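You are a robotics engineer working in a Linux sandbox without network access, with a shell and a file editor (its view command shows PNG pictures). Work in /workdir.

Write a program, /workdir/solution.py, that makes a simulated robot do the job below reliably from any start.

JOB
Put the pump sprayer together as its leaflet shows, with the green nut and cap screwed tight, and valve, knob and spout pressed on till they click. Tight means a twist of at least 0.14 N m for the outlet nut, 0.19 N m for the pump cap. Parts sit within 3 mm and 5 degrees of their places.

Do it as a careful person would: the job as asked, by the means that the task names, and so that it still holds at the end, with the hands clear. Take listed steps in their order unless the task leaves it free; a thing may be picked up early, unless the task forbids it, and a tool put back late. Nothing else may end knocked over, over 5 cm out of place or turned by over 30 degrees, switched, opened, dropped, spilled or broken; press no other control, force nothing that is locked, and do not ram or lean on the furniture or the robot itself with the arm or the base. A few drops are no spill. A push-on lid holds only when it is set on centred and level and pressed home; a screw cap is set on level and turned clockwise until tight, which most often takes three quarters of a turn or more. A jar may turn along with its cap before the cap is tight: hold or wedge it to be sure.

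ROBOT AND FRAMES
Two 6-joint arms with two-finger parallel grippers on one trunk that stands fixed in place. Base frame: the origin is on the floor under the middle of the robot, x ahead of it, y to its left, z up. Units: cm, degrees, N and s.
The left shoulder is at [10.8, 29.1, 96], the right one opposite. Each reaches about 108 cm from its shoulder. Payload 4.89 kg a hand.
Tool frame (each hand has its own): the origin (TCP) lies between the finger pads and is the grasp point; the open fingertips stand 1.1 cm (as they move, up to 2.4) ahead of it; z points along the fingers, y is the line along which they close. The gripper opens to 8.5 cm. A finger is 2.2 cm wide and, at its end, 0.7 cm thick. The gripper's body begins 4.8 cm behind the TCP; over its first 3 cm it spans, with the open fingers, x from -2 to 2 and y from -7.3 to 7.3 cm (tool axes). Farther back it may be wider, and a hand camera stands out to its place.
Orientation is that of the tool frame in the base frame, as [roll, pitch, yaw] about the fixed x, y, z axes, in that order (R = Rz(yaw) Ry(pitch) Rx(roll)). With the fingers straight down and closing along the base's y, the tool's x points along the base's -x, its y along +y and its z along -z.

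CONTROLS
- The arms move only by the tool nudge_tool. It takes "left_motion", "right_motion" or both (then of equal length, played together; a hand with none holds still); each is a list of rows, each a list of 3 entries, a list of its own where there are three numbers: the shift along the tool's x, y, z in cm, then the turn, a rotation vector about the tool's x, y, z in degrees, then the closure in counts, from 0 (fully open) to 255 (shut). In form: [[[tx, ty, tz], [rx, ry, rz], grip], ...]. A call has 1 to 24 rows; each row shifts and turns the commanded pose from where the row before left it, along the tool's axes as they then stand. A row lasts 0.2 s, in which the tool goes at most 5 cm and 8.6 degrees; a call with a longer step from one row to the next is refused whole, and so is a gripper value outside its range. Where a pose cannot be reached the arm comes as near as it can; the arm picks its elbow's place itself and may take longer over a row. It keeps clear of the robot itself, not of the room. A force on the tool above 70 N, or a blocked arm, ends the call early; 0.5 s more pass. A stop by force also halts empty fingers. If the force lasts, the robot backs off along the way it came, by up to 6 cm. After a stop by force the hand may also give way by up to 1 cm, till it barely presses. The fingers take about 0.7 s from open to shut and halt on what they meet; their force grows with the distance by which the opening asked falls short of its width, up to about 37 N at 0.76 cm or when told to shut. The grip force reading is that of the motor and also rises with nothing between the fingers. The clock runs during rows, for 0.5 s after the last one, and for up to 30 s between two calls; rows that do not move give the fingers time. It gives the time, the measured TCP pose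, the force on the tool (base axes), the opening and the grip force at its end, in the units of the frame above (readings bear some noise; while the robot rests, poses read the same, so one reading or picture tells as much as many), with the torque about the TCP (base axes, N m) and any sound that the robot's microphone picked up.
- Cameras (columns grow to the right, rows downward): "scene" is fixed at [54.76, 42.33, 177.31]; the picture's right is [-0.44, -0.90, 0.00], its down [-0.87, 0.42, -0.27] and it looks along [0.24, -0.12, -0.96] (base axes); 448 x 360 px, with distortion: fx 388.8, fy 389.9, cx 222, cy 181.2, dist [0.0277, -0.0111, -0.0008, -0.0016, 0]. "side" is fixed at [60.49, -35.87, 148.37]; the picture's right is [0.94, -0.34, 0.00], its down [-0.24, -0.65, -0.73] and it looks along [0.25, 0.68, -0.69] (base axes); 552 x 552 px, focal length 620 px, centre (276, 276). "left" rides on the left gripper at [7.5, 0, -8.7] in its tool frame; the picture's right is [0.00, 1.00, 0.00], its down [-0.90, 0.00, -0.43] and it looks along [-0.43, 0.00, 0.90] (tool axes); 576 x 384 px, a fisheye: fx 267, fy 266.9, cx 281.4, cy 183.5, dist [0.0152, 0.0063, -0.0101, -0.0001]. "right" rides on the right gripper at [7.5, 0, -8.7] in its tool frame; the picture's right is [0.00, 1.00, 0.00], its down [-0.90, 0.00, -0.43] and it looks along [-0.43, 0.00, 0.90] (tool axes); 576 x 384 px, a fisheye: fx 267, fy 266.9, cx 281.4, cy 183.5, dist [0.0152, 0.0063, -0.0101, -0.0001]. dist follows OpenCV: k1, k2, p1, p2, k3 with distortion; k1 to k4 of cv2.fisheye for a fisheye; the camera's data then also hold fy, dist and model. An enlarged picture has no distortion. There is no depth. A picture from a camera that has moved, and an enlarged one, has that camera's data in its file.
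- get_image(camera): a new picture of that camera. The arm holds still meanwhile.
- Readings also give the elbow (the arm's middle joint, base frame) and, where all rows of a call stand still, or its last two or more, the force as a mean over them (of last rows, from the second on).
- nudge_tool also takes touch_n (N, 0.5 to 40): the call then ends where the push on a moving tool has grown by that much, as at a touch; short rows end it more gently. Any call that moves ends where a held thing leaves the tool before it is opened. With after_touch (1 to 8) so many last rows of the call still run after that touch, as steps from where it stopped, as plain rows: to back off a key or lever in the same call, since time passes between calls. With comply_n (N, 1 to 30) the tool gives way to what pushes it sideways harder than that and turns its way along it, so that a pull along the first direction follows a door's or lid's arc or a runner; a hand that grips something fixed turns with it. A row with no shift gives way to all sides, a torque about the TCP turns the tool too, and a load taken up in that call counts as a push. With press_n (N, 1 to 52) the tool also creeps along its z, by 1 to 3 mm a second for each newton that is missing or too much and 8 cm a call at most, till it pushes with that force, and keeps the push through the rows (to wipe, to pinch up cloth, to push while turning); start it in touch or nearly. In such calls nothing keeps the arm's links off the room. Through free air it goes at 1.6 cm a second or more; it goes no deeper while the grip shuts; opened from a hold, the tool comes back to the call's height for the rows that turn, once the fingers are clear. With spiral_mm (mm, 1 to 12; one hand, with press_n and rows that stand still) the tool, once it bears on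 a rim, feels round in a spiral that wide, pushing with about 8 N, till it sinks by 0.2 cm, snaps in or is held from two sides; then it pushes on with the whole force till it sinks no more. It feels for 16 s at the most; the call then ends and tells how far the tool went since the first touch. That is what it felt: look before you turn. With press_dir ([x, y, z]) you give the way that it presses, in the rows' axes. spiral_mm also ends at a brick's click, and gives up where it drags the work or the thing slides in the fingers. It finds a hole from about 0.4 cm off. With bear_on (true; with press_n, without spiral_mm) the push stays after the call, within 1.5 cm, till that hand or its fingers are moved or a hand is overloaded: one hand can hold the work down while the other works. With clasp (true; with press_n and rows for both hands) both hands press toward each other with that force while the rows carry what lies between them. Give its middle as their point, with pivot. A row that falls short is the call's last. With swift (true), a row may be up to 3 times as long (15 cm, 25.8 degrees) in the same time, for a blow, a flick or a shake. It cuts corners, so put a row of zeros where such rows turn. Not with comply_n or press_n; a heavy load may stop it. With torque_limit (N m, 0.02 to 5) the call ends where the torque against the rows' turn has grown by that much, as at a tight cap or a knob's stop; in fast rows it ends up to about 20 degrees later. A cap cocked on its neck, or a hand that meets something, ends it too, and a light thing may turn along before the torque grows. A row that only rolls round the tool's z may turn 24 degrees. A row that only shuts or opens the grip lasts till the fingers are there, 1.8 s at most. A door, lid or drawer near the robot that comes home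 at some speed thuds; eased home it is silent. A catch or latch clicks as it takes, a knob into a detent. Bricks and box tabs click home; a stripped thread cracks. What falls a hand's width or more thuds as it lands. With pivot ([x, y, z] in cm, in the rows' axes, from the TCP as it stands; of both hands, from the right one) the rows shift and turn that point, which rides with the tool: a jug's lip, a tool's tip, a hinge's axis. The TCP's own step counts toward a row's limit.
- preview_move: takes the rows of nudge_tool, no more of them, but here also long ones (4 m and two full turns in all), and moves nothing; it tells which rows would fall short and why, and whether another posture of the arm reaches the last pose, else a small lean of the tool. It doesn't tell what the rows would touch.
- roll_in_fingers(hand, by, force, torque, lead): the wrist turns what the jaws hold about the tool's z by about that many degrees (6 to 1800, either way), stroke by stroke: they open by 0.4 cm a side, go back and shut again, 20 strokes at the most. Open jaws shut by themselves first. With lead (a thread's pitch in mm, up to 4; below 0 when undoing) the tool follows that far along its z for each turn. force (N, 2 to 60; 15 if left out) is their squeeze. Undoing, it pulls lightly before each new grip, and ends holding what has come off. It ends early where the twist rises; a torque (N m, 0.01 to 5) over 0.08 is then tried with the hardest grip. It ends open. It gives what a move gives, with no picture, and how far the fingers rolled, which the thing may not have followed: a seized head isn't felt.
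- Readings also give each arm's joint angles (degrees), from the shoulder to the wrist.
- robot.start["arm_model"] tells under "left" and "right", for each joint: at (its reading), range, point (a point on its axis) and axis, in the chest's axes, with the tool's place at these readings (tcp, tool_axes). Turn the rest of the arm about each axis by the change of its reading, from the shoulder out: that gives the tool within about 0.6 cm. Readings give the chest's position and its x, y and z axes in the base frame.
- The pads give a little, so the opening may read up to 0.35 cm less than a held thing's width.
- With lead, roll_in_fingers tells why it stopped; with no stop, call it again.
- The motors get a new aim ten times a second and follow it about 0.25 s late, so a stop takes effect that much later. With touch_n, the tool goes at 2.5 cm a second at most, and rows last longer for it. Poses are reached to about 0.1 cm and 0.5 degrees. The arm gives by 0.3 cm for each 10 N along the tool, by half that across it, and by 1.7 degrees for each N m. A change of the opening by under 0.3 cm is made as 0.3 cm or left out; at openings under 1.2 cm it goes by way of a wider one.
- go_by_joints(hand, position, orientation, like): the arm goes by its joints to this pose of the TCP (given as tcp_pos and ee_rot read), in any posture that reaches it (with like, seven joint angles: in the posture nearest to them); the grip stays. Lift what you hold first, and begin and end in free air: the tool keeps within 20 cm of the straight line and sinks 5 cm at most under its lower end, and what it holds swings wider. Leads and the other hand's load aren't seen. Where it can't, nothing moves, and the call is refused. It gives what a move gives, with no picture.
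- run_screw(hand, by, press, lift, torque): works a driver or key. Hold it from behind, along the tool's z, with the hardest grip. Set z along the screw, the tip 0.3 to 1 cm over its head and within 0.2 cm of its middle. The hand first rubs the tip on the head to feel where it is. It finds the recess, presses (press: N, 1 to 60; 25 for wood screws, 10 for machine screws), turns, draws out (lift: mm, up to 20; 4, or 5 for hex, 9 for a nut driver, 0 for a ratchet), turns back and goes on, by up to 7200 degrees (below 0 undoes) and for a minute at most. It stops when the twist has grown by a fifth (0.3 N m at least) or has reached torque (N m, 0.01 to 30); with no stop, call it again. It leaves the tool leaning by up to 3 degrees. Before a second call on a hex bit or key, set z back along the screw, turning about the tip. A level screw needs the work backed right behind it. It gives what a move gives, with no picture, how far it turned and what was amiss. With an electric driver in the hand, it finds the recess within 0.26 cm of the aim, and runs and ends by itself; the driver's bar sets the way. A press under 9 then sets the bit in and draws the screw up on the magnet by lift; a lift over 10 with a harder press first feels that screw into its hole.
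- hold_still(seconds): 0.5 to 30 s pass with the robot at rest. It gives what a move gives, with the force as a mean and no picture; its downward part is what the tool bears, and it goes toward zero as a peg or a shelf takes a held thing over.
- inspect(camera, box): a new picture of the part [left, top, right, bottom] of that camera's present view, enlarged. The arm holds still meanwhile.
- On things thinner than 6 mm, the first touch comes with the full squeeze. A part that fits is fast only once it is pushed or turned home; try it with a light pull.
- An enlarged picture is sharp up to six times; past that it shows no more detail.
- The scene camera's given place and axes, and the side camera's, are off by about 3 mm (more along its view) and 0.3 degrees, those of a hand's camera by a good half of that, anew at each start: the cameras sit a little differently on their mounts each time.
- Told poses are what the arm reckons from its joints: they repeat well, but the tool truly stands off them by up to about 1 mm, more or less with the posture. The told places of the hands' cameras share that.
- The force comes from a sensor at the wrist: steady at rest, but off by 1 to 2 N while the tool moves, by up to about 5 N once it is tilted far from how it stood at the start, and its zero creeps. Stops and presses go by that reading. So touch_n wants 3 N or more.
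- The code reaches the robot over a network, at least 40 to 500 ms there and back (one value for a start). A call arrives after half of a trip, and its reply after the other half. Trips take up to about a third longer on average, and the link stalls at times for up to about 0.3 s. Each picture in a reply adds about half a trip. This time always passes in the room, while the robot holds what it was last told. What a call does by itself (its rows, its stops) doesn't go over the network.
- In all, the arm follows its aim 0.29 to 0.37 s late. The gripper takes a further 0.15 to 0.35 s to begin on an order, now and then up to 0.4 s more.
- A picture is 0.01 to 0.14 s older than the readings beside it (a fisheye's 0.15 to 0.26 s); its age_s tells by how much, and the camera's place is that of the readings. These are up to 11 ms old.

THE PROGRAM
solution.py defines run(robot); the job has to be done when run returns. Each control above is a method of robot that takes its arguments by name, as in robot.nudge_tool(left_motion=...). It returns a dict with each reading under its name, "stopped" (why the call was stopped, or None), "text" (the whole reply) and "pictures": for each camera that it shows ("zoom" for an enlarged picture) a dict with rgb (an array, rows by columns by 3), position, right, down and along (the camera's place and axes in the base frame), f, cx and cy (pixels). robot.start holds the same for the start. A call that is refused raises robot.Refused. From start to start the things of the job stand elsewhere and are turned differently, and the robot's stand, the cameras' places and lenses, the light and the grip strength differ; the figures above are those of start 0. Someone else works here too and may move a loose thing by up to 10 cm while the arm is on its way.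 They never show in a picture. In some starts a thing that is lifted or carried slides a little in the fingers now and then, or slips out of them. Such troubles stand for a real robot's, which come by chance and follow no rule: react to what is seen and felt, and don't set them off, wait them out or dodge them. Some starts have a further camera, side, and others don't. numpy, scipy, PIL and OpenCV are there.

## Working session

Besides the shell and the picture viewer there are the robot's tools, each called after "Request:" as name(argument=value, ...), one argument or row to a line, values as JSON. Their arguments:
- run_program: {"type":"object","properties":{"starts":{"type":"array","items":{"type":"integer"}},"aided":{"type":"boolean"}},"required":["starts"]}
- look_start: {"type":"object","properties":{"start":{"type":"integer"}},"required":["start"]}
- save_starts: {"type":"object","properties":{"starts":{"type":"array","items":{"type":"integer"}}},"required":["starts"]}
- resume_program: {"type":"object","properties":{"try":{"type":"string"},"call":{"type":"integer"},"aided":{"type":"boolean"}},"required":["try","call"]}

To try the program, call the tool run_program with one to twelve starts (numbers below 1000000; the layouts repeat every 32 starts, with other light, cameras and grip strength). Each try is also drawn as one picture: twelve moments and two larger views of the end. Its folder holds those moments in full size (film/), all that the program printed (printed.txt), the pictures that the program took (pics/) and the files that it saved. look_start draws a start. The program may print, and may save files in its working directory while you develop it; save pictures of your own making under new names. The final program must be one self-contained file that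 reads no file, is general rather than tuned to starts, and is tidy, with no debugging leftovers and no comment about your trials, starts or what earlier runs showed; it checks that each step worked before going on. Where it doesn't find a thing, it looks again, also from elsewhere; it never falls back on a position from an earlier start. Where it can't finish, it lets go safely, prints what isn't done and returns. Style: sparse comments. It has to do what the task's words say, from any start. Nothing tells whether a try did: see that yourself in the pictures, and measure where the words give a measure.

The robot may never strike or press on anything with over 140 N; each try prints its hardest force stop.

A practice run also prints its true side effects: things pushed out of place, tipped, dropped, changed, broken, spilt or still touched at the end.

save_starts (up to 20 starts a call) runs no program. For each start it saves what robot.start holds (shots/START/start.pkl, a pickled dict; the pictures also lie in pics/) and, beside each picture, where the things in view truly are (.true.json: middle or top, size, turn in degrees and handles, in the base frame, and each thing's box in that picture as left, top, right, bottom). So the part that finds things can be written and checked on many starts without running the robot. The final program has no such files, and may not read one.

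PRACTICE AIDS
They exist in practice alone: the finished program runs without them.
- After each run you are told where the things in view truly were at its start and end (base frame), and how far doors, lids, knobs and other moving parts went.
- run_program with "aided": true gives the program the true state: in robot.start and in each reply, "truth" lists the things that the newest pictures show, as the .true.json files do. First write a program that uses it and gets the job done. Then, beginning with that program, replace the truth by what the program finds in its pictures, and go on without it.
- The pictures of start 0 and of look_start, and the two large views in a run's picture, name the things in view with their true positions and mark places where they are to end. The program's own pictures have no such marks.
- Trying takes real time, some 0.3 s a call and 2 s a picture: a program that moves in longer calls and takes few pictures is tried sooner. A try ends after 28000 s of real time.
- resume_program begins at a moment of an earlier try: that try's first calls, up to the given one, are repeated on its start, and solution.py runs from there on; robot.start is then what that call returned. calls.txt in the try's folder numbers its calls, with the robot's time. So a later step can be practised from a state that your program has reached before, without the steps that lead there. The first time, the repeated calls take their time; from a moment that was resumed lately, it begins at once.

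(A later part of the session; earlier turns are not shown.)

```bash
cd /workdir && cat src/04_arm.py src/05_scene.py src/06_eyes.py
```

```text
# ---------------------------------------------------------------- the arm

UPPER_ARM, FOREARM, WRIST_SIDE, WRIST_OUT, HAND_LENGTH = 42.5, 39.2, 13.4, 10.0, 24.2
FULL_GAP, GIVE = 8.5, 0.048
CAMERA = frame((7.5, 0, -8.7), (-0.43, 0, 0.903), Y)

Posture = namedtuple('Posture', 'elbow wrist centre out across bend roll')


def fingertip(gap):
    """How far the fingertips stand ahead of the TCP at that opening."""
    return np.sqrt(32.66 - (gap / 2 - 0.58) ** 2) - 3.33


def finger_shape(gap):
    shape, inner, tip = Shape(), gap / 2, fingertip(gap)
    for side in (HOME, turn(Z, 180)):
        shape.box(None, (-1.1, 1.1), (inner, inner + 0.7), (tip - 3.8, tip), side)
        shape.box(None, (-0.8, 0.8), (inner + 0.7, inner + 1.4), (tip - 4.2, tip - 0.6), side)
    return shape


def palm_shape(gap):
    shape, inner, tip = Shape(), gap / 2, fingertip(gap)
    for side in (HOME, turn(Z, 180)):
        shape.box(None, (-1.5, 1.5), (inner, inner + 3.2), (tip - 5.7, tip - 4.0), side)
        shape.box(None, (-2, 2), (inner, 6.1 + 0.15 * gap), (-9.5, tip - 5.7), side)
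    shape.box(None, (-2, 2), (-4.2, 4.2), (-10.5, -4.8)).rod(3.8, -14, -8.4)
    return shape.box(None, (-5.4, -2.9), (-1.8, 1.8), (-12.2, -8.4))


@functools.lru_cache(None)
def hand_points(gap):
    """Points on the fingers, and on the rest of the hand with its camera."""
    camera = Shape().box(None, (6.4, 10), (-2.2, 2.2), (-11.7, -8.4))
    return finger_shape(gap).skin(0.75), palm_shape(gap).add(camera).skin(2.0)


class Arm:
    """One arm: where its links lie for a pose of the tool, and its moves."""

    def __init__(self, robot, side):
        self.robot, self.side = robot, side
        self.reading, self.clicked = robot.start, False
        self.base = np.add(robot.start['arm_model'][side]['point'][0], robot.start['chest position'])
        self.offset = -WRIST_SIDE if side == 'left' else WRIST_SIDE
        self.aim = self.pose
        self.first_heading = heading(self.aim[:3, 3] - self.base)
        self.closure = round(255 * max(0, 1 - self.gap / FULL_GAP))

    def note(self, reading):
        self.reading = reading
        self.clicked |= 'snap' in str(reading.get('heard'))

    def read(self, name):
        return np.array(self.reading[f'{self.side}_{name}'], float)

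    @property
    def pose(self):
        rotation = Rotation.from_euler('xyz', self.read('ee_rot'), degrees=True)
        return pose_of(self.read('tcp_pos'), rotation.as_matrix())

    @property
    def gap(self):
        return float(self.read('finger_gap'))

    def posture(self, poses):
        poses = np.reshape(poses, (-1, 4, 4))
        x, y, z, position = poses[:, :3].transpose(2, 0, 1)
        centre = position - HAND_LENGTH * z
        away = centre - self.base
        pan = np.arctan2(away[:, 1], away[:, 0])
        pan -= np.arcsin(np.clip(self.offset / norm(away[:, :2], axis=1), -1, 1))
        ahead = np.stack([np.cos(pan), np.sin(pan), 0 * pan], 1)
        across = np.cross(Z, ahead)
        out = unit(np.cross(z, across))
        wrist = centre - WRIST_OUT * out - self.offset * across
        far, high = ((wrist - self.base) * ahead).sum(1), wrist[:, 2] - self.base[2]
        cosine = (far ** 2 + high ** 2 - UPPER_ARM ** 2 - FOREARM ** 2) / (2 * UPPER_ARM * FOREARM)
        bend = np.arccos(np.clip(cosine, -1, 1))
        lift = np.arctan2(far, high) - np.arctan2(FOREARM * np.sin(bend),
                                                  UPPER_ARM + FOREARM * np.cos(bend))
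        elbow = self.base + UPPER_ARM * (np.sin(lift)[:, None] * ahead + np.cos(lift)[:, None] * Z)
        roll = np.arctan2((y * out).sum(1), -(x * out).sum(1))
        return Posture(elbow, wrist, centre, out, across, np.degrees(bend), np.degrees(roll))

    def strain(self, poses):
        """A cost for each pose that grows toward the joints' limits, and is infinite past them."""
        poses = np.reshape(poses, (-1, 4, 4))
        posture = self.posture(poses)
        sideways = np.abs(angle(poses[:, :3, 2], posture.across) - 90)
        cost = (2 * ramp(posture.bend, 40, 10) ** 2 + ramp(posture.bend, 125, 150)
                + ramp(np.abs(posture.roll), 60, 165) ** 2 + ramp(sideways, 45, 65))
        within = ((posture.bend > 10) & (posture.bend < 150) & (np.abs(posture.roll) < 166)
                  & (sideways < 65) & (norm((posture.centre - self.base)[:, :2], axis=1) > 22))
        return np.where(within, cost, np.inf)

    def balls(self, poses):
        """Centres and radii of balls that hold the links, for each pose."""
        poses = np.reshape(poses, (-1, 4, 4))
        posture = self.posture(poses)
        beside = self.offset * posture.across
        chains = ((poses[:, :3, 3] - 16 * poses[:, :3, 2], posture.centre, 3, 5.0),
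                  (posture.centre, posture.wrist + beside, 3, 6.0),
                  (posture.wrist + beside, posture.wrist, 3, 6.8),
                  (posture.wrist, posture.elbow, 8, 5.5),
                  (posture.elbow, posture.elbow + beside, 3, 8.0))
        centres = [np.linspace(a, b, count, axis=1) for a, b, count, _ in chains]
        return np.hstack(centres), np.concatenate([[r] * count for *_, count, r in chains])

    def hand_shape(self):
        return Shape().add(finger_shape(self.gap), self.pose).add(palm_shape(self.gap), self.pose)

    def shape(self):
        shape = self.hand_shape()
        centres, radii = self.balls(self.pose)
        for centre, radius in zip(centres[0], 0.75 * radii):
            shape.rod(radius, -radius, radius, shift(centre))
        return shape

    def rolled(self, pose, roll):
        """The pose turned about the tool's z till the last joint stands at that angle."""
        return pose @ turn(Z, roll - self.posture(pose).roll[0])

    def drawn_in(self, pose, height, back):
        """The pose at that height, and nearer to the shoulder as far as there is room."""
        inward = (self.base - pose[:3, 3]) * [1, 1, 0]
        return shift((height - pose[2, 3]) * Z + unit(inward) * np.clip(norm(inward) - 45, 0, back)) @ pose

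    def glide(self, a, b):
        """Poses from a to b on a straight way that keeps the last joint within its range."""
        first, last = self.posture([a, b]).roll
        axis, lean = np.cross(a[:3, 2], b[:3, 2]) + 1e-9, angle(a[:3, 2], b[:3, 2])
        least = int(max(distance(a, b) / 4.5, abs(last - first) / 8, lean / 8)) + 1
        for count in range(least, 2 * least + 8):
            poses = [self.rolled(shift((b - a)[:3, 3] * s) @ turn(axis, lean * s, a[:3, 3]) @ a,
                                 first + (last - first) * s) for s in np.arange(count + 1) / count]
            if max(norm(rotation_between(*pair)) for pair in zip(poses, poses[1:])) < 8.3:
                break
        return through(poses)

    def follow(self, poses, **options):
        """Moves through the poses, a row for each; tells why it stopped early, if it did."""
        for first in range(0, len(poses), 24):
            aims = [self.aim, *poses[first:first + 24]]
            rows = [[apply(inv(a), b[:3, 3]).tolist(), rotation_between(a, b).tolist(), self.closure]
                    for a, b in zip(aims, aims[1:])]
            self.note(self.robot.nudge_tool(**{f'{self.side}_motion': rows}, **options))
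            self.aim = aims[-1]
            if self.reading['stopped']:
                self.aim = self.pose
                return self.reading['stopped']
            if 'press_n' in options:
                self.aim = self.pose @ shift(0, 0, GIVE * abs(self.read('force')[2]))
                return None
        self.track()
        return None

    def track(self):
        """Corrects the reckoned aim by what the motors' rounding doesn't explain."""
        pose = self.pose
        error = np.r_[(pose - self.aim)[:3, 3], self.aim[:3, :3] @ rotation_between(self.aim, pose)]
        rounding = np.repeat([0.06, 0.35], 3)
        excess = twist(error - np.clip(error, -rounding, rounding))
        self.aim = pose_of(self.aim[:3, 3] + excess[:3, 3], excess[:3, :3] @ self.aim[:3, :3])

    def slide(self, goal, step=4.5, **options):
        return self.follow(straight(self.aim, goal, step), **options)

    def lift(self, height, step=1.5, **options):
        return self.slide(shift(0, 0, height) @ self.aim, step, **options)

    def press(self, force):
        self.follow([self.aim] * 6, press_n=force)

    def ease(self):
        self.slide(self.pose)

    def wind(self, degrees, force, **options):
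        """Turns the tool clockwise under a push; gives how far it went and why it stopped."""
        roll = self.posture(self.pose).roll[0]
        stopped = self.slide(self.aim @ turn(Z, degrees), press_n=force, **options)
        return self.posture(self.pose).roll[0] - roll, stopped

    def set_gap(self, gap):
        closure = int(np.clip(round(255 * (1 - gap / FULL_GAP)), 0, 255))
        if closure != self.closure:
            self.closure = closure
            self.follow([self.aim])

    def settle(self):
        self.note(self.robot.hold_still(seconds=0.5))

    def tuck(self, swing=0):
        """A pose up near the shoulder, out of the scene camera's way."""
        spot = self.base + 29 * level(self.first_heading + np.sign(self.offset) * swing) + 16 * Z
        return self.rolled(frame(spot, -Z, X), 0)


# ---------------------------------------------------------------- where things are

PARTS = ('tube', 'nut', 'valve', 'ring', 'barrel', 'plunger', 'cap', 'knob', 'spout')
# the slants of its axis at which a part can lie on the table
LYING = {'tube': [87], 'nut': [90, 98], 'valve': [90, 103.5], 'barrel': [86.7], 'plunger': [92.5],
         'cap': [90], 'knob': [68, 90], 'spout': [90]}
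UPSIDE_DOWN = ('nut', 'valve', 'barrel', 'cap', 'knob')
HOLES = {'tube': TUBE_HOLE @ shift(0, 0, 1.2), 'plunger': PLUNGER_HOLE @ shift(0, 0, 1.2)}
BLOB_CUES = {'tube': 'blue', 'nut': 'green', 'valve': 'red', 'ring': 'orange', 'cap': 'green',
             'knob': 'yellow', 'spout': 'brass', 'block': 'wood', 'rest': 'wood'}
FLAT = (2, 2, 0.01, 0.01, 0.01, 10)
# scores of a fit: good enough to go by, and too good to look for a better one
SURE, CLEAR = 0.52, 0.66


def resting(name, pose):
    """The pose shifted so that the part rests on the table with its middle over the origin."""
    middle = apply(pose, SHAPES[name].middle)
    return shift(-middle[0], -middle[1], TABLE_Z - apply(pose, SHAPES[name].corners)[:, 2].min()) @ pose


def on_side(name, slants, step):
    return [turn(Z, yaw) @ turn(Y, slant) @ turn(Z, roll) for yaw in range(0, 360, step)
            for slant in slants for roll in ((82, -82) if name == 'spout' else (0,))]


@functools.lru_cache(None)
def stances(name, step, has_fallen):
    """The ways in which a thing is laid out on the table, or else those in which it may have fallen."""
    lies = name in ('nut', 'valve', 'spout')
    poses = on_side(name, LYING[name], step) if name in LYING and lies != has_fallen else []
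    if has_fallen:
        poses += [turn(X, 180)] * (name in UPSIDE_DOWN)
    elif name not in ('tube', 'spout'):
        poses += [turn(Z, yaw) for yaw in range(0, 360, step if name in ('tank', 'block') else 360)]
    return [resting(name, pose) for pose in poses]


@functools.lru_cache(None)
def tumbles(name):
    """Poses of a part that touches the table and is turned every way."""
    poses = []
    for slant in range(0, 91 if name == 'ring' else 181, 15):
        count = round(23 * np.sin(np.radians(slant))) + 1
        poses += [turn(Z, 360 * i / count) @ turn(Y, slant) @ turn(Z, roll) for i in range(count)
                  for roll in range(0, 360, 24 if name == 'spout' else 360)]
    return [resting(name, pose) for pose in poses]


class Scene:
    """The last known pose of each thing. A part that has a seat on a thing goes with it."""

    def __init__(self):
        self.poses, self.seats, self.last_seen = {}, {}, {}

    def put(self, name, pose):
        self.poses[name] = pose
        self.poses.update({part: pose @ self.seats[part][1] for part in self.riders(name)})

    def correct(self, name, pose):
        """Takes a finer pose of a thing; a small error in it is one that all things share."""
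        error = pose[:3, 3] - self.poses[name][:3, 3]
        if norm(error) < 1.3:
            self.poses = {thing: shift(error) @ old for thing, old in self.poses.items()}
        self.put(name, pose)

    def seat(self, name, base, seat):
        self.seats[name] = base, seat
        self.poses[name] = self.poses[base] @ seat

    def lose(self, name, last_seen):
        self.last_seen[name] = last_seen * [1, 1, 0] + TABLE_Z * Z
        self.poses.pop(name, None)
        self.seats.pop(name, None)

    def discover(self, name, pose):
        """Takes note of a thing on the table; the block comes with the parts that stand in it."""
        is_new = name not in self.poses
        self.seats.pop(name, None)
        self.put(name, pose)
        for part in HOLES if is_new and name == 'block' else ():
            self.seat(part, name, HOLES[part])

    def riders(self, name):
        return [part for part, (base, _) in self.seats.items() if base == name]

    def loose(self):
        return [part for part in PARTS if part in self.poses and part not in self.seats]

    def is_covered(self, name):
        """Whether another part lies on top of this one."""
        skin, middle = apply(self.poses[name], SHAPES[name].skin(0.5)), self.middle(name)
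        return any(Shape().add(SHAPES[part], self.poses[part]).crossed(middle + 99 * Z, skin, -0.2).any()
                   for part in self.loose() if self.middle(part)[2] > middle[2])

    def whole(self, name):
        """The shape of a thing with the parts on it."""
        shape = Shape().add(SHAPES[name])
        for part in self.riders(name):
            shape.add(SHAPES[part], self.seats[part][1])
        return shape

    def around(self, name):
        """The shape of all that may hide a thing."""
        return self.shape(skip=('table', name, *self.riders(name)))

    def highest(self, names=None, skip=()):
        names = names or set(self.poses) - {'table', 'leaflet', *skip}
        return max(apply(self.poses[name], SHAPES[name].corners)[:, 2].max() for name in names)

    def middle(self, name):
        return apply(self.poses[name], SHAPES[name].middle)

    def shape(self, skip=()):
        shape = Shape()
        for name, pose in self.poses.items():
            if name not in skip:
                shape.add(SHAPES[name], pose)
        return shape

    def clearance(self, points, radii=0.0, skip=()):
        """The distance from each ball to the nearest thing, up to 4 cm."""
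        flat = points.reshape(-1, 3)
        radii = np.broadcast_to(radii, points.shape[:-1]).ravel()
        best = np.full(len(flat), 4.0)
        for name, pose in self.poses.items():
            if name not in skip:
                offset = flat - self.middle(name)
                reach = 999 if name == 'table' else 1.3 * SHAPES[name].extent + 4 + radii
                close = np.flatnonzero(np.einsum('ij,ij->i', offset, offset) < reach ** 2)
                gaps = SHAPES[name].gap(apply(inv(pose), flat[close])) - radii[close]
                best[close] = np.minimum(best[close], gaps)
        return best.reshape(points.shape[:-1])

    def table_points(self, step, border=0.0):
        xs, ys = (np.linspace(border - h, h - border, round(2 * (h - border) / step) + 1)
                  for h in TABLE_HALF)
        return apply(self.poses['table'], [(x, y, 0) for x in xs for y in ys])

    def over_table(self, points, border=0.0):
        local = apply(inv(self.poses['table']), points)
        return (np.abs(local[..., :2]) < np.subtract(TABLE_HALF, border)).all(-1)

    def white(self, view):
        """The colour cast of a camera, from the well-lit part of the grey table."""
        points = self.table_points(1.5, 2)
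        colours = view.sample(view.project(points[view.shows(points)])[None])[0]
        colours = colours[colours.mean(1) > np.percentile(colours.mean(1), 40)]
        colour = np.median(colours, 0)
        return colour / colour.mean()

    def find_table(self, view):
        """Finds the table and the leaflet, which stands at its back."""
        ahead = view.on_plane(view.size / 2, TABLE_Z)
        guesses = [standing(*ahead[:2], yaw) for yaw in range(0, 180, 3)]
        table = locate(view, SHAPES['table'], guesses, 45, FLAT).pose
        if table is None:
            return False
        options = []
        for quarter in range(4):
            pose = table @ turn(Z, 90 * quarter)
            if angle(pose[:3, 0], pose[:3, 3] * [1, 1, 0]) < 75:
                guesses = [pose @ standing(8, y, yaw, 0) for y in (-10, 10) for yaw in range(-16, 17, 4)]
                options.append((locate(view, SHAPES['leaflet'], guesses, 14, FLAT), pose))
        leaflet, table = max(options, key=lambda option: option[0].score)
        table = locate(view, SHAPES['table'], [table @ turn(Z, yaw) for yaw in (-2, 0, 2)], 3, FLAT)
        if min(table.score, leaflet.score) < 0.25:
            return False
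        self.poses.update(table=table.pose, leaflet=leaflet.pose)
        return True

    def blobs(self, view, name, least):
        """Points on the table, block or tank with a thing's colour, each with the height of what bears it."""
        mask = cue_map(BLOB_CUES[name], cv2.GaussianBlur(view.rgb, (0, 0), 1.2))[..., 0] > 0.4
        mask = cv2.morphologyEx(mask.astype(np.uint8), cv2.MORPH_OPEN, np.ones((3, 3)))
        _, _, stats, centres = cv2.connectedComponentsWithStats(mask)
        over, spots = 5 if name == 'block' else 1.3, []
        for i in 1 + np.argsort(-stats[1:, cv2.CC_STAT_AREA])[:60]:
            for top in (0, 7.5, 10.4) if name in PARTS else (0,):
                point = view.on_plane(centres[i], TABLE_Z + top + over)[None]
                borne = view.things.gap(point - 1.2 * over * Z) < 0.5 if top else self.over_table(point, -2)
                hidden = view.things.crossed(view.eye, point, -0.4) | view.robot.crossed(view.eye, point)
                if borne & ~hidden and stats[i, cv2.CC_STAT_AREA] > least * view.scale(point[0]) ** 2:
                    spots.append((point[0], top))
        return spots[:14]

    def spacing(self, name, pose):
        """How far a thing at that pose is from all others; below zero within them."""
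        skin = apply(pose, SHAPES[name].skin(0.15 * SHAPES[name].extent))
        return self.clearance(skin, skip=('table', name, *self.riders(name))).min()

    def judge(self, name, fit, doubt, must_lean=False):
        """Lowers the score of a fit by the doubt, and further where a thing could hardly be so."""
        if not fit.score or not self.over_table(apply(fit.pose, SHAPES[name].middle)):
            return NO_FIT
        spacing = self.spacing(name, fit.pose)
        sunk = TABLE_Z - apply(fit.pose, SHAPES[name].corners)[:, 2].min()
        doubt += ramp(max(-spacing, sunk), 0.3, 1.6) ** 2 + 0.15 * (must_lean and spacing > 0.6)
        return Fit(fit.pose, max(fit.score - doubt, 0))

    def search(self, view, name, any_way=False):
        """The best fit of a thing anywhere on the table; a part may also have fallen or lean on things."""
        view.things, shape = self.around(name), self.whole(name)
        patch = SHAPES[name].coloured(BLOB_CUES.get(name))
        anchor = (patch.min(0) + patch.max(0)) / 2
        size = norm(patch - anchor, axis=1).max()
        if name in BLOB_CUES:
            spots = self.blobs(view, name, min(0.7, 0.3 * size ** 2))
            spread = 0.7 + (1.3 if name == 'tube' else 0.65) * size
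        else:
            spots, spread = [(point + 2 * Z, 0) for point in self.table_points(2 * size, size)], 1.25 * size

        def at(poses, point, top):
            anchors = [apply(pose, anchor) for pose in poses]
            return [shift(view.on_plane(view.project(point), own[2] + top) - own) @ pose
                    for pose, own in zip(poses, anchors)]

        best, leads = NO_FIT, []
        for has_fallen in {False, any_way}:
            rough = [(locate(view, shape, at(stances(name, 15, has_fallen), *spot), spread, FLAT), spot)
                     for spot in spots if stances(name, 15, has_fallen)]
            leads += rough
            for fit, (_, top) in sorted(rough, key=lambda item: -item[0].score)[:3]:
                if fit.score > 0.3:
                    guesses = at(stances(name, 5, has_fallen), apply(fit.pose, anchor), top)
                    fit = locate(view, shape, guesses, 0.6 * size, FLAT)
                    best = best_of([best, self.judge(name, fit, 0.03 * has_fallen)])
        for _, spot in sorted(leads, key=lambda item: -item[0].score)[:2] if any_way and name in PARTS else ():
            if best.score < SURE or best.score < CLEAR and self.spacing(name, best.pose) < 0.8:
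                fit = locate_freely(view, shape, at(tumbles(name), *spot), spread)
                best = best_of([best, self.judge(name, fit, 0.04, must_lean=True)])
        return best


# ---------------------------------------------------------------- cameras

class Overhead:
    """The scene camera, enlarged tile by tile."""

    def __init__(self, robot, arms):
        self.robot, self.arms, self.white = robot, arms, 1.0
        self.size = np.array(robot.start['pictures']['scene']['rgb'].shape[1::-1])

    def picture(self):
        tile, tiles = np.round(self.size / 2.8), []
        for cell in sorted(itertools.product((0, 0.5, 1), repeat=2), key=lambda c: -c.count(0.5)):
            corner = np.round((self.size - tile) * cell)
            box = np.r_[corner, corner + tile].astype(int).tolist()
            tiles.append(self.robot.inspect(camera='scene', box=box)['pictures']['zoom'])
        return stitch(tiles)

    def view(self, picture=None):
        view = View(picture or self.picture(), self.white)
        for arm in self.arms:
            view.robot.add(arm.shape())
        return view


class HandCamera:
    def __init__(self, robot, arm):
        self.robot, self.arm = robot, arm
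        self.white, self.mount = 1.0, np.zeros(6)
        lens = robot.start['pictures'][arm.side]
        self.focal, self.centre = lens['f'], np.array([lens['cx'], lens['cy']])
        self.size = np.array(lens['rgb'].shape[1::-1])

    def view(self, points, border=12):
        """A view of these points, as large as it can be."""
        self.arm.settle()
        local = apply(inv(self.arm.pose @ CAMERA), points)
        off_axis = np.radians(angle(local, Z))[:, None]
        pixels = np.clip(self.centre + self.focal * off_axis * unit(local[:, :2]), 0, self.size)
        half = np.clip(np.ptp(pixels, axis=0).max() / 2 + border, 50, self.size[1] / 2)
        middle = np.clip((pixels.min(0) + pixels.max(0)) / 2, half, self.size - half)
        box = np.r_[middle - half, middle + half].astype(int).tolist()
        picture = self.robot.inspect(camera=self.arm.side, box=box)['pictures']['zoom']
        view = View(picture, self.white, self.mount)
        view.robot = self.arm.hand_shape()
        return view

    def calibrate(self, sightings, tank):
        """Solves for the camera's mount and the tank's pose from fits in several views."""
        marks = np.vstack([circle(5.6, 10.4, 6), circle(1.6, 13, 4), circle(6.2, 5, 3),
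                           apply(OUTLET, circle(0.5, 12, 3)), apply(VALVE_BOSS, circle(0.5, 12, 3))])
        seen = [view.project(apply(pose, marks)) for view, pose in sightings]
        spread = np.r_[[0.3] * 3, [0.3] * 3, 9, 9, 90, [0.03] * 3 * len(sightings)]

        def placed(unknown):
            return shift(*unknown[6:8], 0) @ tank @ turn(Z, unknown[8])

        def misses(unknown):
            parts = [unknown / spread]
            for (view, _), pixels, slip in zip(sightings, seen, unknown[9:].reshape(-1, 3)):
                view.pose = shift(slip) @ view.told @ twist(unknown[:6])
                parts.append((view.project(apply(placed(unknown), marks)) - pixels).ravel())
            return np.concatenate(parts)

        unknown = least_squares(misses, np.zeros(len(spread)), x_scale=spread, loss='soft_l1').x
        self.mount = unknown[:6]
        return placed(unknown), np.sqrt(np.mean(misses(unknown)[len(spread):] ** 2))
```

```bash
cd /workdir && cat src/07_hand.py
```

```text
# ---------------------------------------------------------------- handling

# The fingers aim at the point of the part's axis at that height and reach past it. The hand
# leans from the axis by one of the slants and is turned about it by one of the yaws. It may
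# stand aside to pinch a wall, or be rolled to take the part by its ends.
AROUND = range(0, 360, 5)
Grip = namedtuple('Grip', 'width height reach slants yaws aside roll', defaults=[AROUND, 0, 0])
Plan = namedtuple('Plan', 'cost tool width')
# Poses for a part in the frame of a thing, with the cost of going on from each.
Goals = namedtuple('Goals', 'base poses costs')
NO_PLAN = Plan(np.inf, None, 0)
STAND_OFF, LEEWAY = 6.0, 1.0
# costs for a grip that turns the part as it may, and for a pose with hardly any room
CLUMSY, CRAMPED = 9.0, 20.0
FACES = {'tank': circle(6.3, 10.4), 'rest': circle(3.3, 0)}


@functools.lru_cache(None)
def spins(yaws):
    return np.array([turn(Z, yaw) for yaw in yaws])


def pinches(grip, slant, part):
    """The poses of the tool for a grip, as far as they point down and stay off the table."""
    tip = fingertip(grip.width)
    tools = (part @ spins(grip.yaws) @ shift(0, 0, grip.height) @ turn(Y, 180 + slant)
             @ turn(Z, grip.roll) @ shift(0, grip.aside, grip.reach - tip))
    tools = tools[workable(tools)]
    ends = list(itertools.product((-1.1, 1.1), (-grip.width / 2 - 1.2, grip.width / 2 + 1.2), [tip]))
    too_low = np.maximum(TABLE_Z + 0.15 - apply_each(tools, np.array(ends))[..., 2].min(1), 0)
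    tools[:, :3, 3] += tools[:, :3, 2] * (too_low / tools[:, 2, 2])[:, None]
    return tools[too_low < 1.2]


def grasps(name, part, grips):
    """Sets of tool poses that hold a part alike, each with the grip's width and a cost."""
    if name != 'spout' and angle(part[:3, 2], Z) % 170 > 20:
        part = frame(part[:3, 3], part[:3, 2], Z)
    for rank, grip in enumerate(grips):
        for slant in sorted({*grip.slants, *np.negative(grip.slants)}, key=abs):
            for yaws in zip(grip.yaws) if name == 'spout' else [grip.yaws]:
                yield pinches(grip._replace(yaws=yaws), slant, part), grip.width, rank + end_on(slant)


def clamps(name, part):
    """As grasps, but across the part's middle, however it lies."""
    middle = apply(part, SHAPES[name].middle)
    corners = apply(part, SHAPES[name].corners) - middle
    for yaw in range(0, 180, 10):
        across = level(yaw + 90)
        low, high = (corners @ across).min(), (corners @ across).max()
        if high - low + LEEWAY < FULL_GAP:
            grip = Grip(high - low, 0, 0.6, range(-55, 56, 5), (yaw, yaw + 180))
            centre = shift(middle + across * (low + high) / 2)
            tools = np.concatenate([pinches(grip, slant, centre) for slant in grip.slants])
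            yield tools, grip.width, CLUMSY + grip.width / 4


def workable(tools):
    return (tools[:, 2, 2] < -0.53) & (np.abs(tools[:, 2, 1]) < 0.3)


def awkward(tools):
    lean = angle(tools[:, :3, 2], -Z) / 45
    return (lean + lean ** 2) / 2 + 4 * np.abs(tools[:, 2, 1])


def end_on(slant):
    """A cost for a grip in which the hand's camera looks along the part's axis."""
    return ramp(abs((slant - 28 + 90) % 180 - 90), 30, 10)


class Hand:
    """The working arm with its camera: it plans its ways, looks, picks up and sets down."""

    def __init__(self, robot, arm, scene):
        self.arm, self.scene, self.camera = arm, scene, HandCamera(robot, arm)
        self.held, self.hold, self.width = None, HOME, 0.0
        self.misses = []

    @property
    def foot(self):
        return (self.arm.pose @ self.hold)[:3, 3]

    def room(self, tools, gap, skip=()):
        """For each pose of the tool, the clearance of fingers, hand and arm beyond their margins."""
        fingers, palm = (apply_each(tools, points) for points in hand_points(round(gap, 1)))
        free = self.scene.clearance
        room = np.min([free(fingers, skip=(*skip, 'table')).min(1) - 0.1,
                       free(palm, skip=skip).min(1) - 0.5,
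                       free(*self.arm.balls(tools), skip=skip).min(1) - 0.8], axis=0)
        return np.where(fingers[..., 2].min(1) > TABLE_Z + 0.06, room, -1.0)

    def cheapest(self, tools, gap, name, extra=0.0, rise=2.0, back=STAND_OFF, bound=np.inf):
        """The best of these poses to work at, coming along the fingers or from above, with its cost."""
        best = Plan(bound, None, gap)
        if not len(tools):
            return NO_PLAN
        stages = np.array([tools, tools @ shift(0, 0, -back), shift(0, 0, rise) @ tools])
        costs = self.arm.strain(stages).reshape(3, -1).mean(0) + self.effort(tools) + extra
        for batch in np.split(np.argsort(costs), range(12, len(tools), 40)):
            room = np.full(len(batch), 4.0)
            for stage in stages:
                able = (costs[batch] < best.cost) & (room > -0.3)
                if able.any():
                    room[able] = np.minimum(room[able], self.room(stage[batch[able]], gap, (name,)))
            total = costs[batch] + 2 * ramp(room, 2, 0) ** 2 + CRAMPED * (room < 0) * (1 - room)
            total[room <= -0.3] = np.inf
            if total.min() < best.cost:
                best = Plan(total.min(), tools[batch[total.argmin()]], gap)
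        return NO_PLAN if best.tool is None else best

    def effort(self, tools):
        """A small cost for being far from the present pose."""
        rolls = self.arm.posture(tools).roll - self.arm.posture(self.arm.aim).roll
        return (norm(tools[:, :3, 3] - self.arm.aim[:3, 3], axis=1) / 100 + np.abs(rolls) / 300
                + angle(tools[:, :3, 2], self.arm.aim[:3, 2]) / 200)

    def shortfall(self, path):
        """By how much a way lacks clearance; less is asked of it near its ends."""
        poses = np.array([self.arm.aim, *through([self.arm.aim, *path], 2.3)])
        if not np.isfinite(self.arm.strain(poses[1:])).all():
            return np.inf
        room = self.room(poses, self.arm.gap, (self.held,))
        if self.held:
            load = apply_each(poses @ self.hold, SHAPES[self.held].skin(1.0))
            room = np.minimum(room, self.scene.clearance(load, skip=(self.held,)).min(1))
        tips = poses[:, :3, 3]
        asked = np.minimum(room[0] + 0.15 * norm(tips - tips[0], axis=1),
                           room[-1] + 0.15 * norm(tips - tips[-1], axis=1))
        return (np.minimum(asked - 0.05, 1.6) - room).max()

    def ways(self, goal):
        """Ways to a pose, best first: low with a part in the hand, else over all things on the table."""
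        arm, start = self.arm, self.arm.aim
        if self.held or distance(start, goal) < 7:
            yield arm.glide(start, goal)
        ends = np.vstack([Z * fingertip(0), apply(self.hold, SHAPES[self.held].corners) if self.held else Z])
        below = max(-(ends @ pose[2, :3]).min() for pose in (start, goal))
        low = max(start[2, 3], goal[2, 3])
        safe = max(low, self.scene.highest(skip=(self.held,)) + below + 2)
        over = sorted(itertools.product(safe + np.array([0, 4, 9, 15]), (0, 7, 16, 28)), key=sum)
        under = list(itertools.product(np.arange(low, safe, 4), (0, 7)))
        for top, back in under + over if self.held else over + under[::-1]:
            a, b = (arm.drawn_in(pose, top, back) for pose in (start, goal))
            yield straight(start, a) + arm.glide(a, b) + straight(b, goal)
        yield arm.glide(start, goal)

    def travel(self, goal):
        least, best = np.inf, None
        for path in self.ways(goal):
            lack = self.shortfall(path)
            if lack < least:
                least, best = lack, path
            if lack <= 0:
                break
        if least > 1.0:
            raise NoWay('there is no clear way')
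        self.check(self.arm.follow(best))

    def check(self, stopped=None):
        if stopped:
            self.arm.settle()
        name = self.held
        if name and (self.arm.gap < 0.3 or 'left the tool' in str(stopped)):
            self.held = None
            self.scene.lose(name, self.arm.pose[:3, 3])
            raise Trouble(f'the {name} left the fingers')
        if name and abs(self.arm.gap - self.width) > 0.4:
            self.width = self.arm.gap
            raise Trouble(f'the {name} slid in the fingers')
        if stopped:
            raise Trouble(f'the arm was stopped: {stopped}')

    def viewpoint(self, target, away, roll=None):
        """The best pose from which the camera sees a point that far ahead of the fingers."""
        leans = [turn(level(azimuth), lean) for lean in (0, 12, 25, 40, 55)
                 for azimuth in range(0, 360, 30 if lean else 360)]
        tools = [shift(target) @ lean @ turn(Y, 180) @ shift(0, 0, -away) for lean in leans]
        tools = np.array([self.arm.rolled(tool, r) for tool in tools
                          for r in (range(-120, 121, 40) if roll is None else [roll])])
        hidden = self.scene.shape(skip=('table', self.held)).crossed(target + 3 * Z, (tools @ CAMERA)[:, :3, 3])
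        extra = angle(tools[:, :3, 2], -Z) / 25 + 2 * hidden
        best = self.cheapest(tools, self.arm.gap, self.held, extra, 0, 0)
        if best.cost > CRAMPED:
            raise NoWay('there is no place to look from')
        return best.tool

    def view_of(self, *names):
        points = np.vstack([apply(self.scene.poses[name], FACES.get(name, SHAPES[name].corners))
                            for name in names])
        return self.camera.view(np.vstack([points + side for side in (X, -X, Y, -Y)]))

    def calibrate(self):
        """Looks at the tank from several sides, to learn how the camera sits on the hand."""
        scene, sightings = self.scene, []
        self.arm.set_gap(FULL_GAP)
        for roll, away in ((0, 16), (-95, 9), (0, 8), (95, 9)):
            self.travel(self.viewpoint(apply(scene.poses['tank'], (0, 0, 11)), away, roll))
            if not sightings:
                view = self.camera.view(scene.poses['tank'][:3, 3] + circle(30, 0))
                view.things = scene.shape(skip=('table',))
                self.camera.white = self.camera.white * scene.white(view)
            view = self.camera.view(apply(scene.poses['tank'], circle(7.3, 10.4)))
            view.things = scene.around('tank')
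            guesses = [scene.poses['tank'] @ turn(Z, yaw) for yaw in (-6, -3, 0, 3, 6)]
            fit = locate(view, SHAPES['tank'], guesses, 2.0, (1, 1, 0.5, 0.6, 0.6, 5))
            if fit.score < 0.5:
                raise Trouble('the tank is not where it was')
            sightings.append((view, fit.pose))
        tank, miss = self.camera.calibrate(sightings, scene.poses['tank'])
        if miss > 2.5:
            raise Trouble('the views of the tank disagree')
        scene.correct('tank', tank)

    def best_put(self, name, goals, hold, width, rise=2.0, bound=np.inf):
        """The best pose of the tool that brings a part, so held, to one of the goals."""
        yaws = spins((0,) if name == 'spout' else AROUND[::1 + (len(goals.poses) > 1)])
        tools = (self.scene.poses[goals.base] @ goals.poses[:, None] @ yaws @ inv(hold)).reshape(-1, 4, 4)
        able = workable(tools)
        extra = np.repeat(goals.costs, len(yaws))[able] + awkward(tools[able])
        return self.cheapest(tools[able], width + LEEWAY, name, extra, rise, bound=bound)

    def shunned(self, tools):
        """A cost for poses like those from which a part was missed before."""
        return sum(3 * (np.abs(tools - miss)[:, :3].max(1) < (0.35, 0.35, 0.35, 1.0)).all(1)
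                   for miss in self.misses)

    def plan(self, name, part, choices, goals=None, rise=2.0):
        """The best of the choices to take a part, so that it can go on to one of the goals."""
        best = NO_PLAN
        for tools, width, cost in choices:
            extra = cost + awkward(tools) + self.shunned(tools)
            cost, tool, _ = self.cheapest(tools, width + LEEWAY, name, extra, rise, bound=best.cost)
            if goals and tool is not None:
                cost += self.best_put(name, goals, inv(tool) @ part, width, bound=best.cost - cost).cost
            if cost < best.cost:
                best = Plan(cost, tool, width)
        return best

    def take(self, name, plan, rise, is_exact):
        arm = self.arm
        self.misses.append(plan.tool)
        arm.set_gap(plan.width + LEEWAY)
        self.check(arm.slide(plan.tool @ shift(0, 0, -3.5)))
        if arm.slide(plan.tool, 0.5, touch_n=5):
            arm.settle()
            if distance(arm.pose, plan.tool) > (0.25 if is_exact else 0.9):
                raise Trouble(f'the fingers met something on their way to the {name}')
            arm.slide(arm.pose @ shift(0, 0, -0.1))
        arm.set_gap(0)
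        if arm.gap < 0.35 or is_exact and not -0.45 < arm.gap - plan.width < 0.16:
            self.let_go(max(plan.width, arm.gap))
            raise Trouble(f'the {name} was missed')
        self.misses.pop()
        self.held, self.width = name, arm.gap
        self.scene.seats.pop(name, None)
        self.hold = inv(arm.pose) @ self.scene.poses[name]
        self.hold[1, 3] = (inv(plan.tool) @ self.scene.poses[name])[1, 3]
        self.check(arm.lift(rise))

    def let_go(self, width=None, back=STAND_OFF):
        arm = self.arm
        if self.held:
            self.scene.put(self.held, arm.pose @ self.hold)
        self.held = None
        arm.set_gap((width or self.width) + LEEWAY)
        self.check(arm.slide(arm.aim @ shift(0, 0, -back), 2.0))

    def see_hold(self, view, yaws=(0,)):
        """Measures how the part sits in the fingers, if it can; small slips are the likelier ones."""
        self.check()
        tool, shape = self.arm.pose, SHAPES[self.held]
        view.things = Shape()
        pads, wobble = (0, 0, fingertip(self.width) - 0.7), 3 if self.held in ('ring', 'spout') else 0.7
        best = NO_FIT
        for slips, spread, doubt in (((0,), 0.25, 0), (range(-30, 31, 3), 1.8, 0.15)):
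            guesses = [tool @ turn(Y, slip, pads) @ self.hold @ turn(Z, yaw) for slip in slips for yaw in yaws]
            fit = locate(view, shape, guesses, spread, (0.3, 0.1, 0.15, wobble, 8, wobble), tool[:3, :3], False)
            if fit.score - doubt > best.score:
                best = fit
            if best.score > 0.7:
                break
        is_seen = best.score > (0.45 if self.held == 'spout' else 0.35)
        if is_seen:
            self.hold = inv(tool) @ best.pose
        self.scene.put(self.held, tool @ self.hold)
        return is_seen

    def centre_over(self, point):
        """Shifts the hand till the foot of the held part is at that point."""
        arm = self.arm
        for _ in range(3):
            miss = point - self.foot
            if norm(miss[:2]) < 0.07 and abs(miss[2]) < 0.2:
                break
            self.check(arm.slide(shift(miss) @ arm.aim, 1.5))
            arm.settle()

    def lower(self, depth):
        """Goes straight down by that much, or till it touches; gives the height of the part's foot."""
        self.arm.lift(-depth, 0.45, touch_n=4)
        self.check()
        return self.foot[2]
```

```bash
cd /workdir && cat src/08_job.py
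```

```text
# ---------------------------------------------------------------- fetching

STEEP, SIDEWAYS, ANY = range(0, 51, 5), range(45, 136, 15), [*range(0, 60, 5), *range(60, 136, 15)]
MOUNTING_GRIPS = {
    'tube': [Grip(1.7, 11.3, 0.6, STEEP)],
    'nut': [Grip(2.46, 3.2, 0.7, (0,))],
    'valve': [Grip(2.5, 1.2, 0.7, (0,))],
    'ring': [Grip(0.9, 0.6, 0.27, (0,), aside=2.33)],
    'barrel': [Grip(4.08, 9.5, 0.7, STEEP)],
    'plunger': [Grip(1.2, 12.3, 0.8, STEEP)],
    'cap': [Grip(5.18, 2.6, 0.6, (0,))],
    'knob': [Grip(4.18, 2.15, 0.9, (0,))],
    'spout': [Grip(2.08, 2.6, 0.9, (0,), (0, 180)), Grip(2.08, 2.6, 0.9, (0,), (15, 165, 195, 345))],
}
TURNING_GRIPS = {
    'tube': [Grip(1.7, 11.3, 0.6, ANY)],
    'nut': [Grip(2.9, 1.5, 1.0, ANY), Grip(3.96, 1.98, 0.9, (90,), roll=90)],
    'valve': [Grip(2.5, 1.2, 0.9, ANY), Grip(3.2, 1.6, 0.8, (90,), roll=90)],
    'ring': [Grip(0.9, 0.6, 0.4, (0, 10, 20), aside=2.33), Grip(0.8, 1.7, 1.1, (30, 45, 55), aside=2.4)],
    'barrel': [Grip(3.04, 6.0, 1.0, (55, *SIDEWAYS)), Grip(4.08, 9.5, 0.7, STEEP)],
    'plunger': [Grip(1.2, 7.0, 0.6, SIDEWAYS), Grip(1.2, 12.3, 0.8, ANY)],
    'cap': [Grip(5.18, 1.7, 0.9, ANY), Grip(3.1, 1.55, -0.5, (90,), roll=90)],
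    'knob': [Grip(4.18, 2.15, 0.9, ANY), Grip(3.0, 1.5, 0.5, (90,), roll=90)],
    'spout': [Grip(2.08, 0.67, -0.54, (45,), (90, 270)), Grip(2.08, 1.05, 0.6, (75, 90), (90, 270))],
}
# to turn the spout while it stands in its rest
REST_GRIPS = [Grip(2.08, 2.9, 0.3, (0, 25, 45), (0, 180))]
THINGS = ('tank', 'block', 'rest', 'cap', 'knob', 'ring', 'nut', 'valve', 'barrel', 'spout')
PATIENCE = 4000


class Bench:
    """Finds the things on the table, and fetches the parts."""

    def __init__(self, robot):
        self.robot, self.scene = robot, Scene()
        self.arms = [Arm(robot, side) for side in ('left', 'right')]
        self.overhead = Overhead(robot, self.arms)
        self.hand = None

    def survey(self):
        scene = self.scene
        for swing in (0, 25, -15):
            for arm in self.arms:
                arm.follow(arm.glide(arm.aim, arm.tuck(swing)))
            picture = self.overhead.picture()
            if not scene.poses:
                if not scene.find_table(self.overhead.view(picture)):
                    continue
                self.overhead.white = scene.white(self.overhead.view(picture))
            view = self.overhead.view(picture)
            for name in THINGS:
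                if name not in scene.poses:
                    fit = scene.search(view, name, any_way=name == 'spout' or swing != 0)
                    if fit.score > SURE:
                        scene.discover(name, fit.pose)
            if all(name in scene.poses for name in THINGS):
                break
        if 'tank' not in scene.poses:
            raise Trouble('the tank is not to be seen')
        arm = min(self.arms, key=lambda arm: norm(arm.base - scene.middle('tank')))
        self.hand = Hand(self.robot, arm, scene)

    def prepare(self):
        self.survey()
        for attempt in range(4):
            try:
                self.hand.calibrate()
                break
            except Trouble:
                if attempt == 3:
                    raise
                self.find('tank')
        for name in THINGS:
            if name not in self.scene.poses:
                self.find(name)

    def look_around(self, last):
        """Views from here, from over a thing's last place, from above, and of each part of the table."""
        hand = self.hand
        spots = sorted(self.scene.table_points(19, 14), key=lambda spot: norm(spot - last))
        yield hand.camera.view(last + circle(14, 0))
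        for spot in (last, None, *spots):
            with suppress(NoWay):
                hand.travel(hand.arm.tuck() if spot is None else hand.viewpoint(spot, 20))
                yield self.overhead.view() if spot is None else hand.camera.view(spot + circle(16, 0))

    def find(self, name):
        """Looks for a thing that isn't where it was, from one place after another."""
        scene = self.scene
        last = scene.middle(name) if name in scene.poses else scene.last_seen.get(name, scene.middle('table'))
        base = scene.seats.get(name, [None])[0]
        if name in PARTS and not base:
            scene.lose(name, last)
        for view in self.look_around(last * [1, 1, 0] + TABLE_Z * Z):
            if base:
                fit = scene.search(view, base)
                if fit.score > SURE:
                    scene.put(base, fit.pose)
                    if self.sight(name, view):
                        return
            fit = scene.search(view, name, any_way=True)
            if fit.score > SURE:
                scene.discover(name, fit.pose)
                return
        raise Lost(f'the {name} is not to be found')

    def sight(self, name, view=None):
        """Measures a thing's pose from where the hand is; tells whether it was there."""
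        scene = self.scene
        view = view or self.hand.view_of(name)
        is_seated = name in scene.seats and self.sight(scene.seats[name][0], view)
        view.things, pose, best = scene.around(name), scene.poses[name], NO_FIT
        stands, middle = abs(pose[2, 2]) > 0.99, scene.middle(name)
        is_round = stands and name not in ('tank', 'block', 'spout')
        loose = (0.05, 0.5, 0.5) if name in PARTS else (0.01, 0.01, 0.01)
        for yaws, spread, doubt in (((0, -5, 5), 0.15 if is_seated else 1.2, 0), (AROUND, 3.5, 0.05)):
            guesses = [turn(Z, yaw, pose[:3, 3] if stands else middle) @ pose
                       for yaw in ((0,) if is_round else yaws)]
            fit = locate(view, scene.whole(name), guesses, spread,
                         (spread, spread, *loose, 0.01 if is_round else 7))
            if fit.score - doubt > best.score:
                best = fit
            if best.score > CLEAR and near(best.pose, pose, 1.0, 6):
                break
        if best.score < CLEAR and name in scene.loose():
            fit = scene.search(view, name, any_way=True)
            if fit.score > best.score + 0.02:
                keeps_spin = name != 'spout' and angle(fit.pose[:3, 2], pose[:3, 2]) < 45
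                spin = (pose if keeps_spin else fit.pose)[:3, 0]
                best = Fit(frame(fit.pose[:3, 3], fit.pose[:3, 2], spin), fit.score)
        if best.score > SURE:
            scene.put(name, best.pose)
        return best.score > SURE

    def study(self, name):
        """Takes a close look at a part and at the loose parts right beside it."""
        hand, scene = self.hand, self.scene
        group = [part for part in scene.loose() if norm(scene.middle(part) - scene.middle(name)) < 7]
        with suppress(NoWay):
            hand.travel(hand.viewpoint(scene.middle(name), 9))
            group.sort(key=lambda part: -scene.middle(part)[2])
            for part in [part for part in group if not self.sight(part)]:
                with suppress(Lost):
                    self.find(part)

    def free_spots(self, name):
        scene = self.scene
        spots = scene.table_points(3, 9)
        free = scene.shape(skip=('table', name)).gap(spots + Z) - SHAPES[name].extent
        cost = (np.abs(norm((spots - self.hand.arm.base)[:, :2], axis=1) - 66) / 15
                + norm(spots - scene.middle(name), axis=1) / 40 + 4 * ramp(free, 9, 0) ** 2)
        chosen = []
        for i in np.argsort(cost):
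            if free[i] > 2 and all(norm(spots[i] - spot) > 5 for spot in chosen):
                chosen.append(spots[i])
        return [spot * [1, 1, 0] + 0.3 * Z for spot in chosen[:6]]

    def places(self, name, lying, goals=None):
        """Where a part can stand, or lie, so that it is easy to take it on from there."""
        hand, scene = self.hand, self.scene
        if name == 'spout' and not lying:
            return self.places_in_rest(goals)
        poses, grip = [resting(name, HOME)], MOUNTING_GRIPS[name][0]._replace(slants=(0,))
        if lying:
            poses = [resting(name, pose) for pose in on_side(name, [90], 30)]
            grip = (MOUNTING_GRIPS if name in HOLES else TURNING_GRIPS)[name][0]._replace(slants=(45,))
        spots = self.free_spots(name)
        poses = np.reshape([shift(spot) @ pose for spot in spots for pose in poses], (-1, 4, 4))
        costs = np.array([hand.plan(name, pose, grasps(name, pose, [grip])).cost for pose in poses])
        able = costs < CRAMPED
        return Goals('table', inv(scene.poses['table']) @ poses[able], costs[able])

    def places_in_rest(self, goals):
        """The spout's turns in its rest; it may swing a little as it is let go."""
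        costs, seats = [], shift(0, 0, 1.0) @ spins(AROUND[::2])
        for pose in self.scene.poses['rest'] @ seats:
            plans = (self.hand.plan('spout', pose, grasps('spout', pose, grips), aim)
                     for grips, aim in ((MOUNTING_GRIPS['spout'], goals), (REST_GRIPS, None)))
            costs.append(min(next(plans).cost, next(plans).cost + 6, CRAMPED))
        costs = np.mean([np.roll(costs, k) for k in (-2, -1, 0, 1, 2)], axis=0)
        return Goals('rest', shift(0, 0, 0.85) @ seats, (costs - costs.min()) / 1.5)

    def choose(self, name, goals):
        """A plan to take a part to its goals, or else to places on the way, and if its grip is exact."""
        hand, scene = self.hand, self.scene
        part, base, rise = scene.poses[name], scene.seats.get(name, [None])[0], self.rise(name)
        options, stops = [(NO_PLAN, goals, True)], []
        if goals:
            options = [(hand.plan(name, part, grasps(name, part, MOUNTING_GRIPS[name]), goals, rise), goals, True)]
        grips = REST_GRIPS if base == 'rest' else TURNING_GRIPS[name]
        for lying in [False] * (name not in HOLES) + [True] * (name in LYING):
            if options[-1][0].cost > CRAMPED:
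                stops.append(self.places(name, lying, goals))
                options.append((hand.plan(name, part, grasps(name, part, grips), stops[-1], rise), stops[-1], True))
        for places in stops if options[-1][0].cost > CRAMPED and not base else ():
            options.append((hand.plan(name, part, clamps(name, part), places), places, False))
        plan, places, is_exact = min(options, key=lambda option: option[0].cost + 3 * (option[1] is not goals))
        return plan._replace(cost=plan.cost + CRAMPED * scene.is_covered(name)), places, is_exact

    def blocker(self, name, goals, cost):
        """A later part that had better be moved before another is taken at that cost."""
        scene, best = self.scene, None
        skin = apply(scene.poses[name], SHAPES[name].skin(1.0))
        gaps = {part: SHAPES[part].gap(apply(inv(scene.poses[part]), skin)).min()
                for part in PARTS[PARTS.index(name) + 1:] if part in scene.poses}
        for part in sorted(gaps, key=gaps.get)[:3]:
            pose = scene.poses.pop(part)
            total = min(self.choose(name, goals)[0].cost, 5 * CRAMPED + gaps[part])
            scene.poses[part] = pose
            if total < cost and gaps[part] < (16 if total < 5 * CRAMPED else 8):
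                total += self.choose(part, None)[0].cost
                if total < cost:
                    best, cost = part, total
        return best

    def rise(self, name):
        """How far a part has to be lifted to come free."""
        stands = angle(self.scene.poses[name][:3, 2], Z) < 20
        return 7.5 if stands and name in HOLES else 2.5

    def pick_up(self, name, goals=None):
        """Takes a part; gives its goals, or the places where it has to be set down first."""
        hand, scene, is_studied = self.hand, self.scene, False
        for _ in range(9):
            if hand.arm.reading['t'] > PATIENCE:
                raise Lost('the job takes too long')
            if name not in scene.poses:
                self.find(name)
            plan, places, is_exact = self.choose(name, goals)
            if (plan.cost > CLUMSY or hand.misses) and not is_studied:
                self.study(name)
                is_studied = True
                continue
            other = goals and plan.cost > CLUMSY and self.blocker(name, goals, plan.cost)
            if other:
                self.set_down(self.pick_up(other))
                continue
            if plan.tool is None:
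                raise Trouble(f'there is no room to take the {name}')
            hand.arm.set_gap(plan.width + LEEWAY)
            hand.travel(plan.tool @ shift(0, 0, -STAND_OFF))
            before = scene.poses[name]
            if not self.sight(name):
                self.find(name)
                if near(scene.poses[name], before, 1.0, 360):
                    hand.misses.append(plan.tool)
                continue
            tool = scene.poses[name] @ inv(before) @ plan.tool
            cost = hand.cheapest(tool[None], plan.width + LEEWAY, name, rise=self.rise(name)).cost
            if near(tool, plan.tool, 1.5, 10) and cost < plan.cost + 3:
                hand.take(name, plan._replace(tool=tool), self.rise(name), is_exact)
                return places
        raise Trouble(f'the {name} cannot be made out')

    def hover(self, goals, height):
        """Holds the part over the best of the goals, and gives that goal's place."""
        hand, scene, name, base = self.hand, self.scene, self.hand.held, goals.base
        for _ in range(5):
            tool = hand.best_put(name, goals, hand.hold, hand.width, height).tool
            if tool is None:
                raise Trouble(f'there is no room to put the {name} there')
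            goal = inv(scene.poses[base]) @ tool @ hand.hold
            hand.travel(shift(0, 0, height) @ tool)
            scene.put(name, hand.arm.pose @ hand.hold)
            view = hand.view_of(name, base) if base in FACES else hand.view_of(name)
            if not hand.see_hold(view) and base in FACES:
                raise Trouble(f'the {name} cannot be made out in the fingers')
            if base in FACES and not self.sight(base, view):
                hand.check(hand.arm.slide(hand.arm.aim @ shift(0, 0, -STAND_OFF)))
                scene.put(name, hand.arm.pose @ hand.hold)
                if not self.sight(base):
                    self.find(base)
                    continue
            goal = scene.poses[base] @ goal
            if near(goal @ inv(hand.hold), tool, 2.5, 5):
                hand.check(hand.arm.slide(shift(0, 0, height) @ goal @ inv(hand.hold)))
                return goal[:3, 3]
        raise Trouble(f'the {name} cannot be lined up')

    def insert(self, goals, mouth):
        """Lowers the held part past a mouth at that height over its goal, and tries around on a rim."""
        hand, scene, base = self.hand, self.scene, goals.base
        top = scene.highest([base, *scene.riders(base)]) - apply(scene.poses[base], goals.poses[0][:3, 3])[2]
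        for attempt in range(8):
            goal = self.hover(goals, (mouth if attempt else top) + 1.5)
            aside = 0.17 * level(137 * attempt) * (attempt > 1)
            hand.centre_over(goal + aside + (mouth + 0.4) * Z)
            if hand.lower(mouth + 0.9) < goal[2] + min(0.6 * mouth, 0.4):
                return
            hand.check(hand.arm.lift(0.3))
            left = hand.foot[2] - goal[2]
            if left < mouth - 1:
                hand.centre_over(goal + left * Z)
                if hand.lower(left + 0.5) < goal[2] + 0.4:
                    return
            hand.check(hand.arm.lift(goal[2] + mouth + 1.5 - hand.foot[2]))
        raise Trouble(f'the {hand.held} does not go in')

    def set_down(self, places):
        hand, scene, name = self.hand, self.scene, self.hand.held
        if places.base == 'rest':
            self.insert(places, 0.55)
            hand.let_go()
            yaw = heading((inv(scene.poses['rest']) @ scene.poses[name])[:3, 0])
            scene.seat(name, 'rest', standing(0, 0, yaw, 1.0))
        else:
            self.hover(places._replace(poses=shift(0, 0, 0.6) @ places.poses), 1.4)
            hand.lower(3.6)
            hand.let_go()

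    def fetch(self, name, goals):
        for _ in range(6):
            places = self.pick_up(name, goals)
            if places is goals:
                return
            self.set_down(places)
        raise Trouble(f'the {name} cannot be taken the right way')

    def free_hand(self):
        """Sets down whatever is held, as well as that can be done, and lifts the hand."""
        hand, arm, name = self.hand, self.hand.arm, self.hand.held
        for lying in (False, True, None) if name else ():
            with suppress(Trouble):
                self.scene.put(name, arm.pose @ hand.hold)
                if lying is None:
                    self.lay_aside()
                elif name in LYING if lying else name not in HOLES:
                    self.set_down(self.places(name, lying))
            if not hand.held:
                return
        arm.ease()
        arm.set_gap(max(arm.gap, hand.width) + LEEWAY)
        hand.held = None
        arm.slide(arm.aim @ shift(0, 0, -STAND_OFF), 2.0)

    def lay_aside(self):
        """Lowers the held part, however it is held, till it meets a free spot of the table."""
        hand, name = self.hand, self.hand.held
        size = 2 * SHAPES[name].extent
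        tools = np.array([pose_of(spot + (TABLE_Z + size + 2) * Z, hand.arm.aim[:3, :3])
                          for spot in self.free_spots(name)])
        opening = min(size, FULL_GAP - LEEWAY)
        tool = hand.cheapest(shift(0, 0, -size / 2) @ tools, opening + LEEWAY, name).tool
        hand.travel(tools[0] if tool is None else shift(0, 0, size / 2) @ tool)
        hand.lower(size + 2)
        hand.let_go(opening)
        self.scene.lose(name, hand.arm.pose[:3, 3])
```

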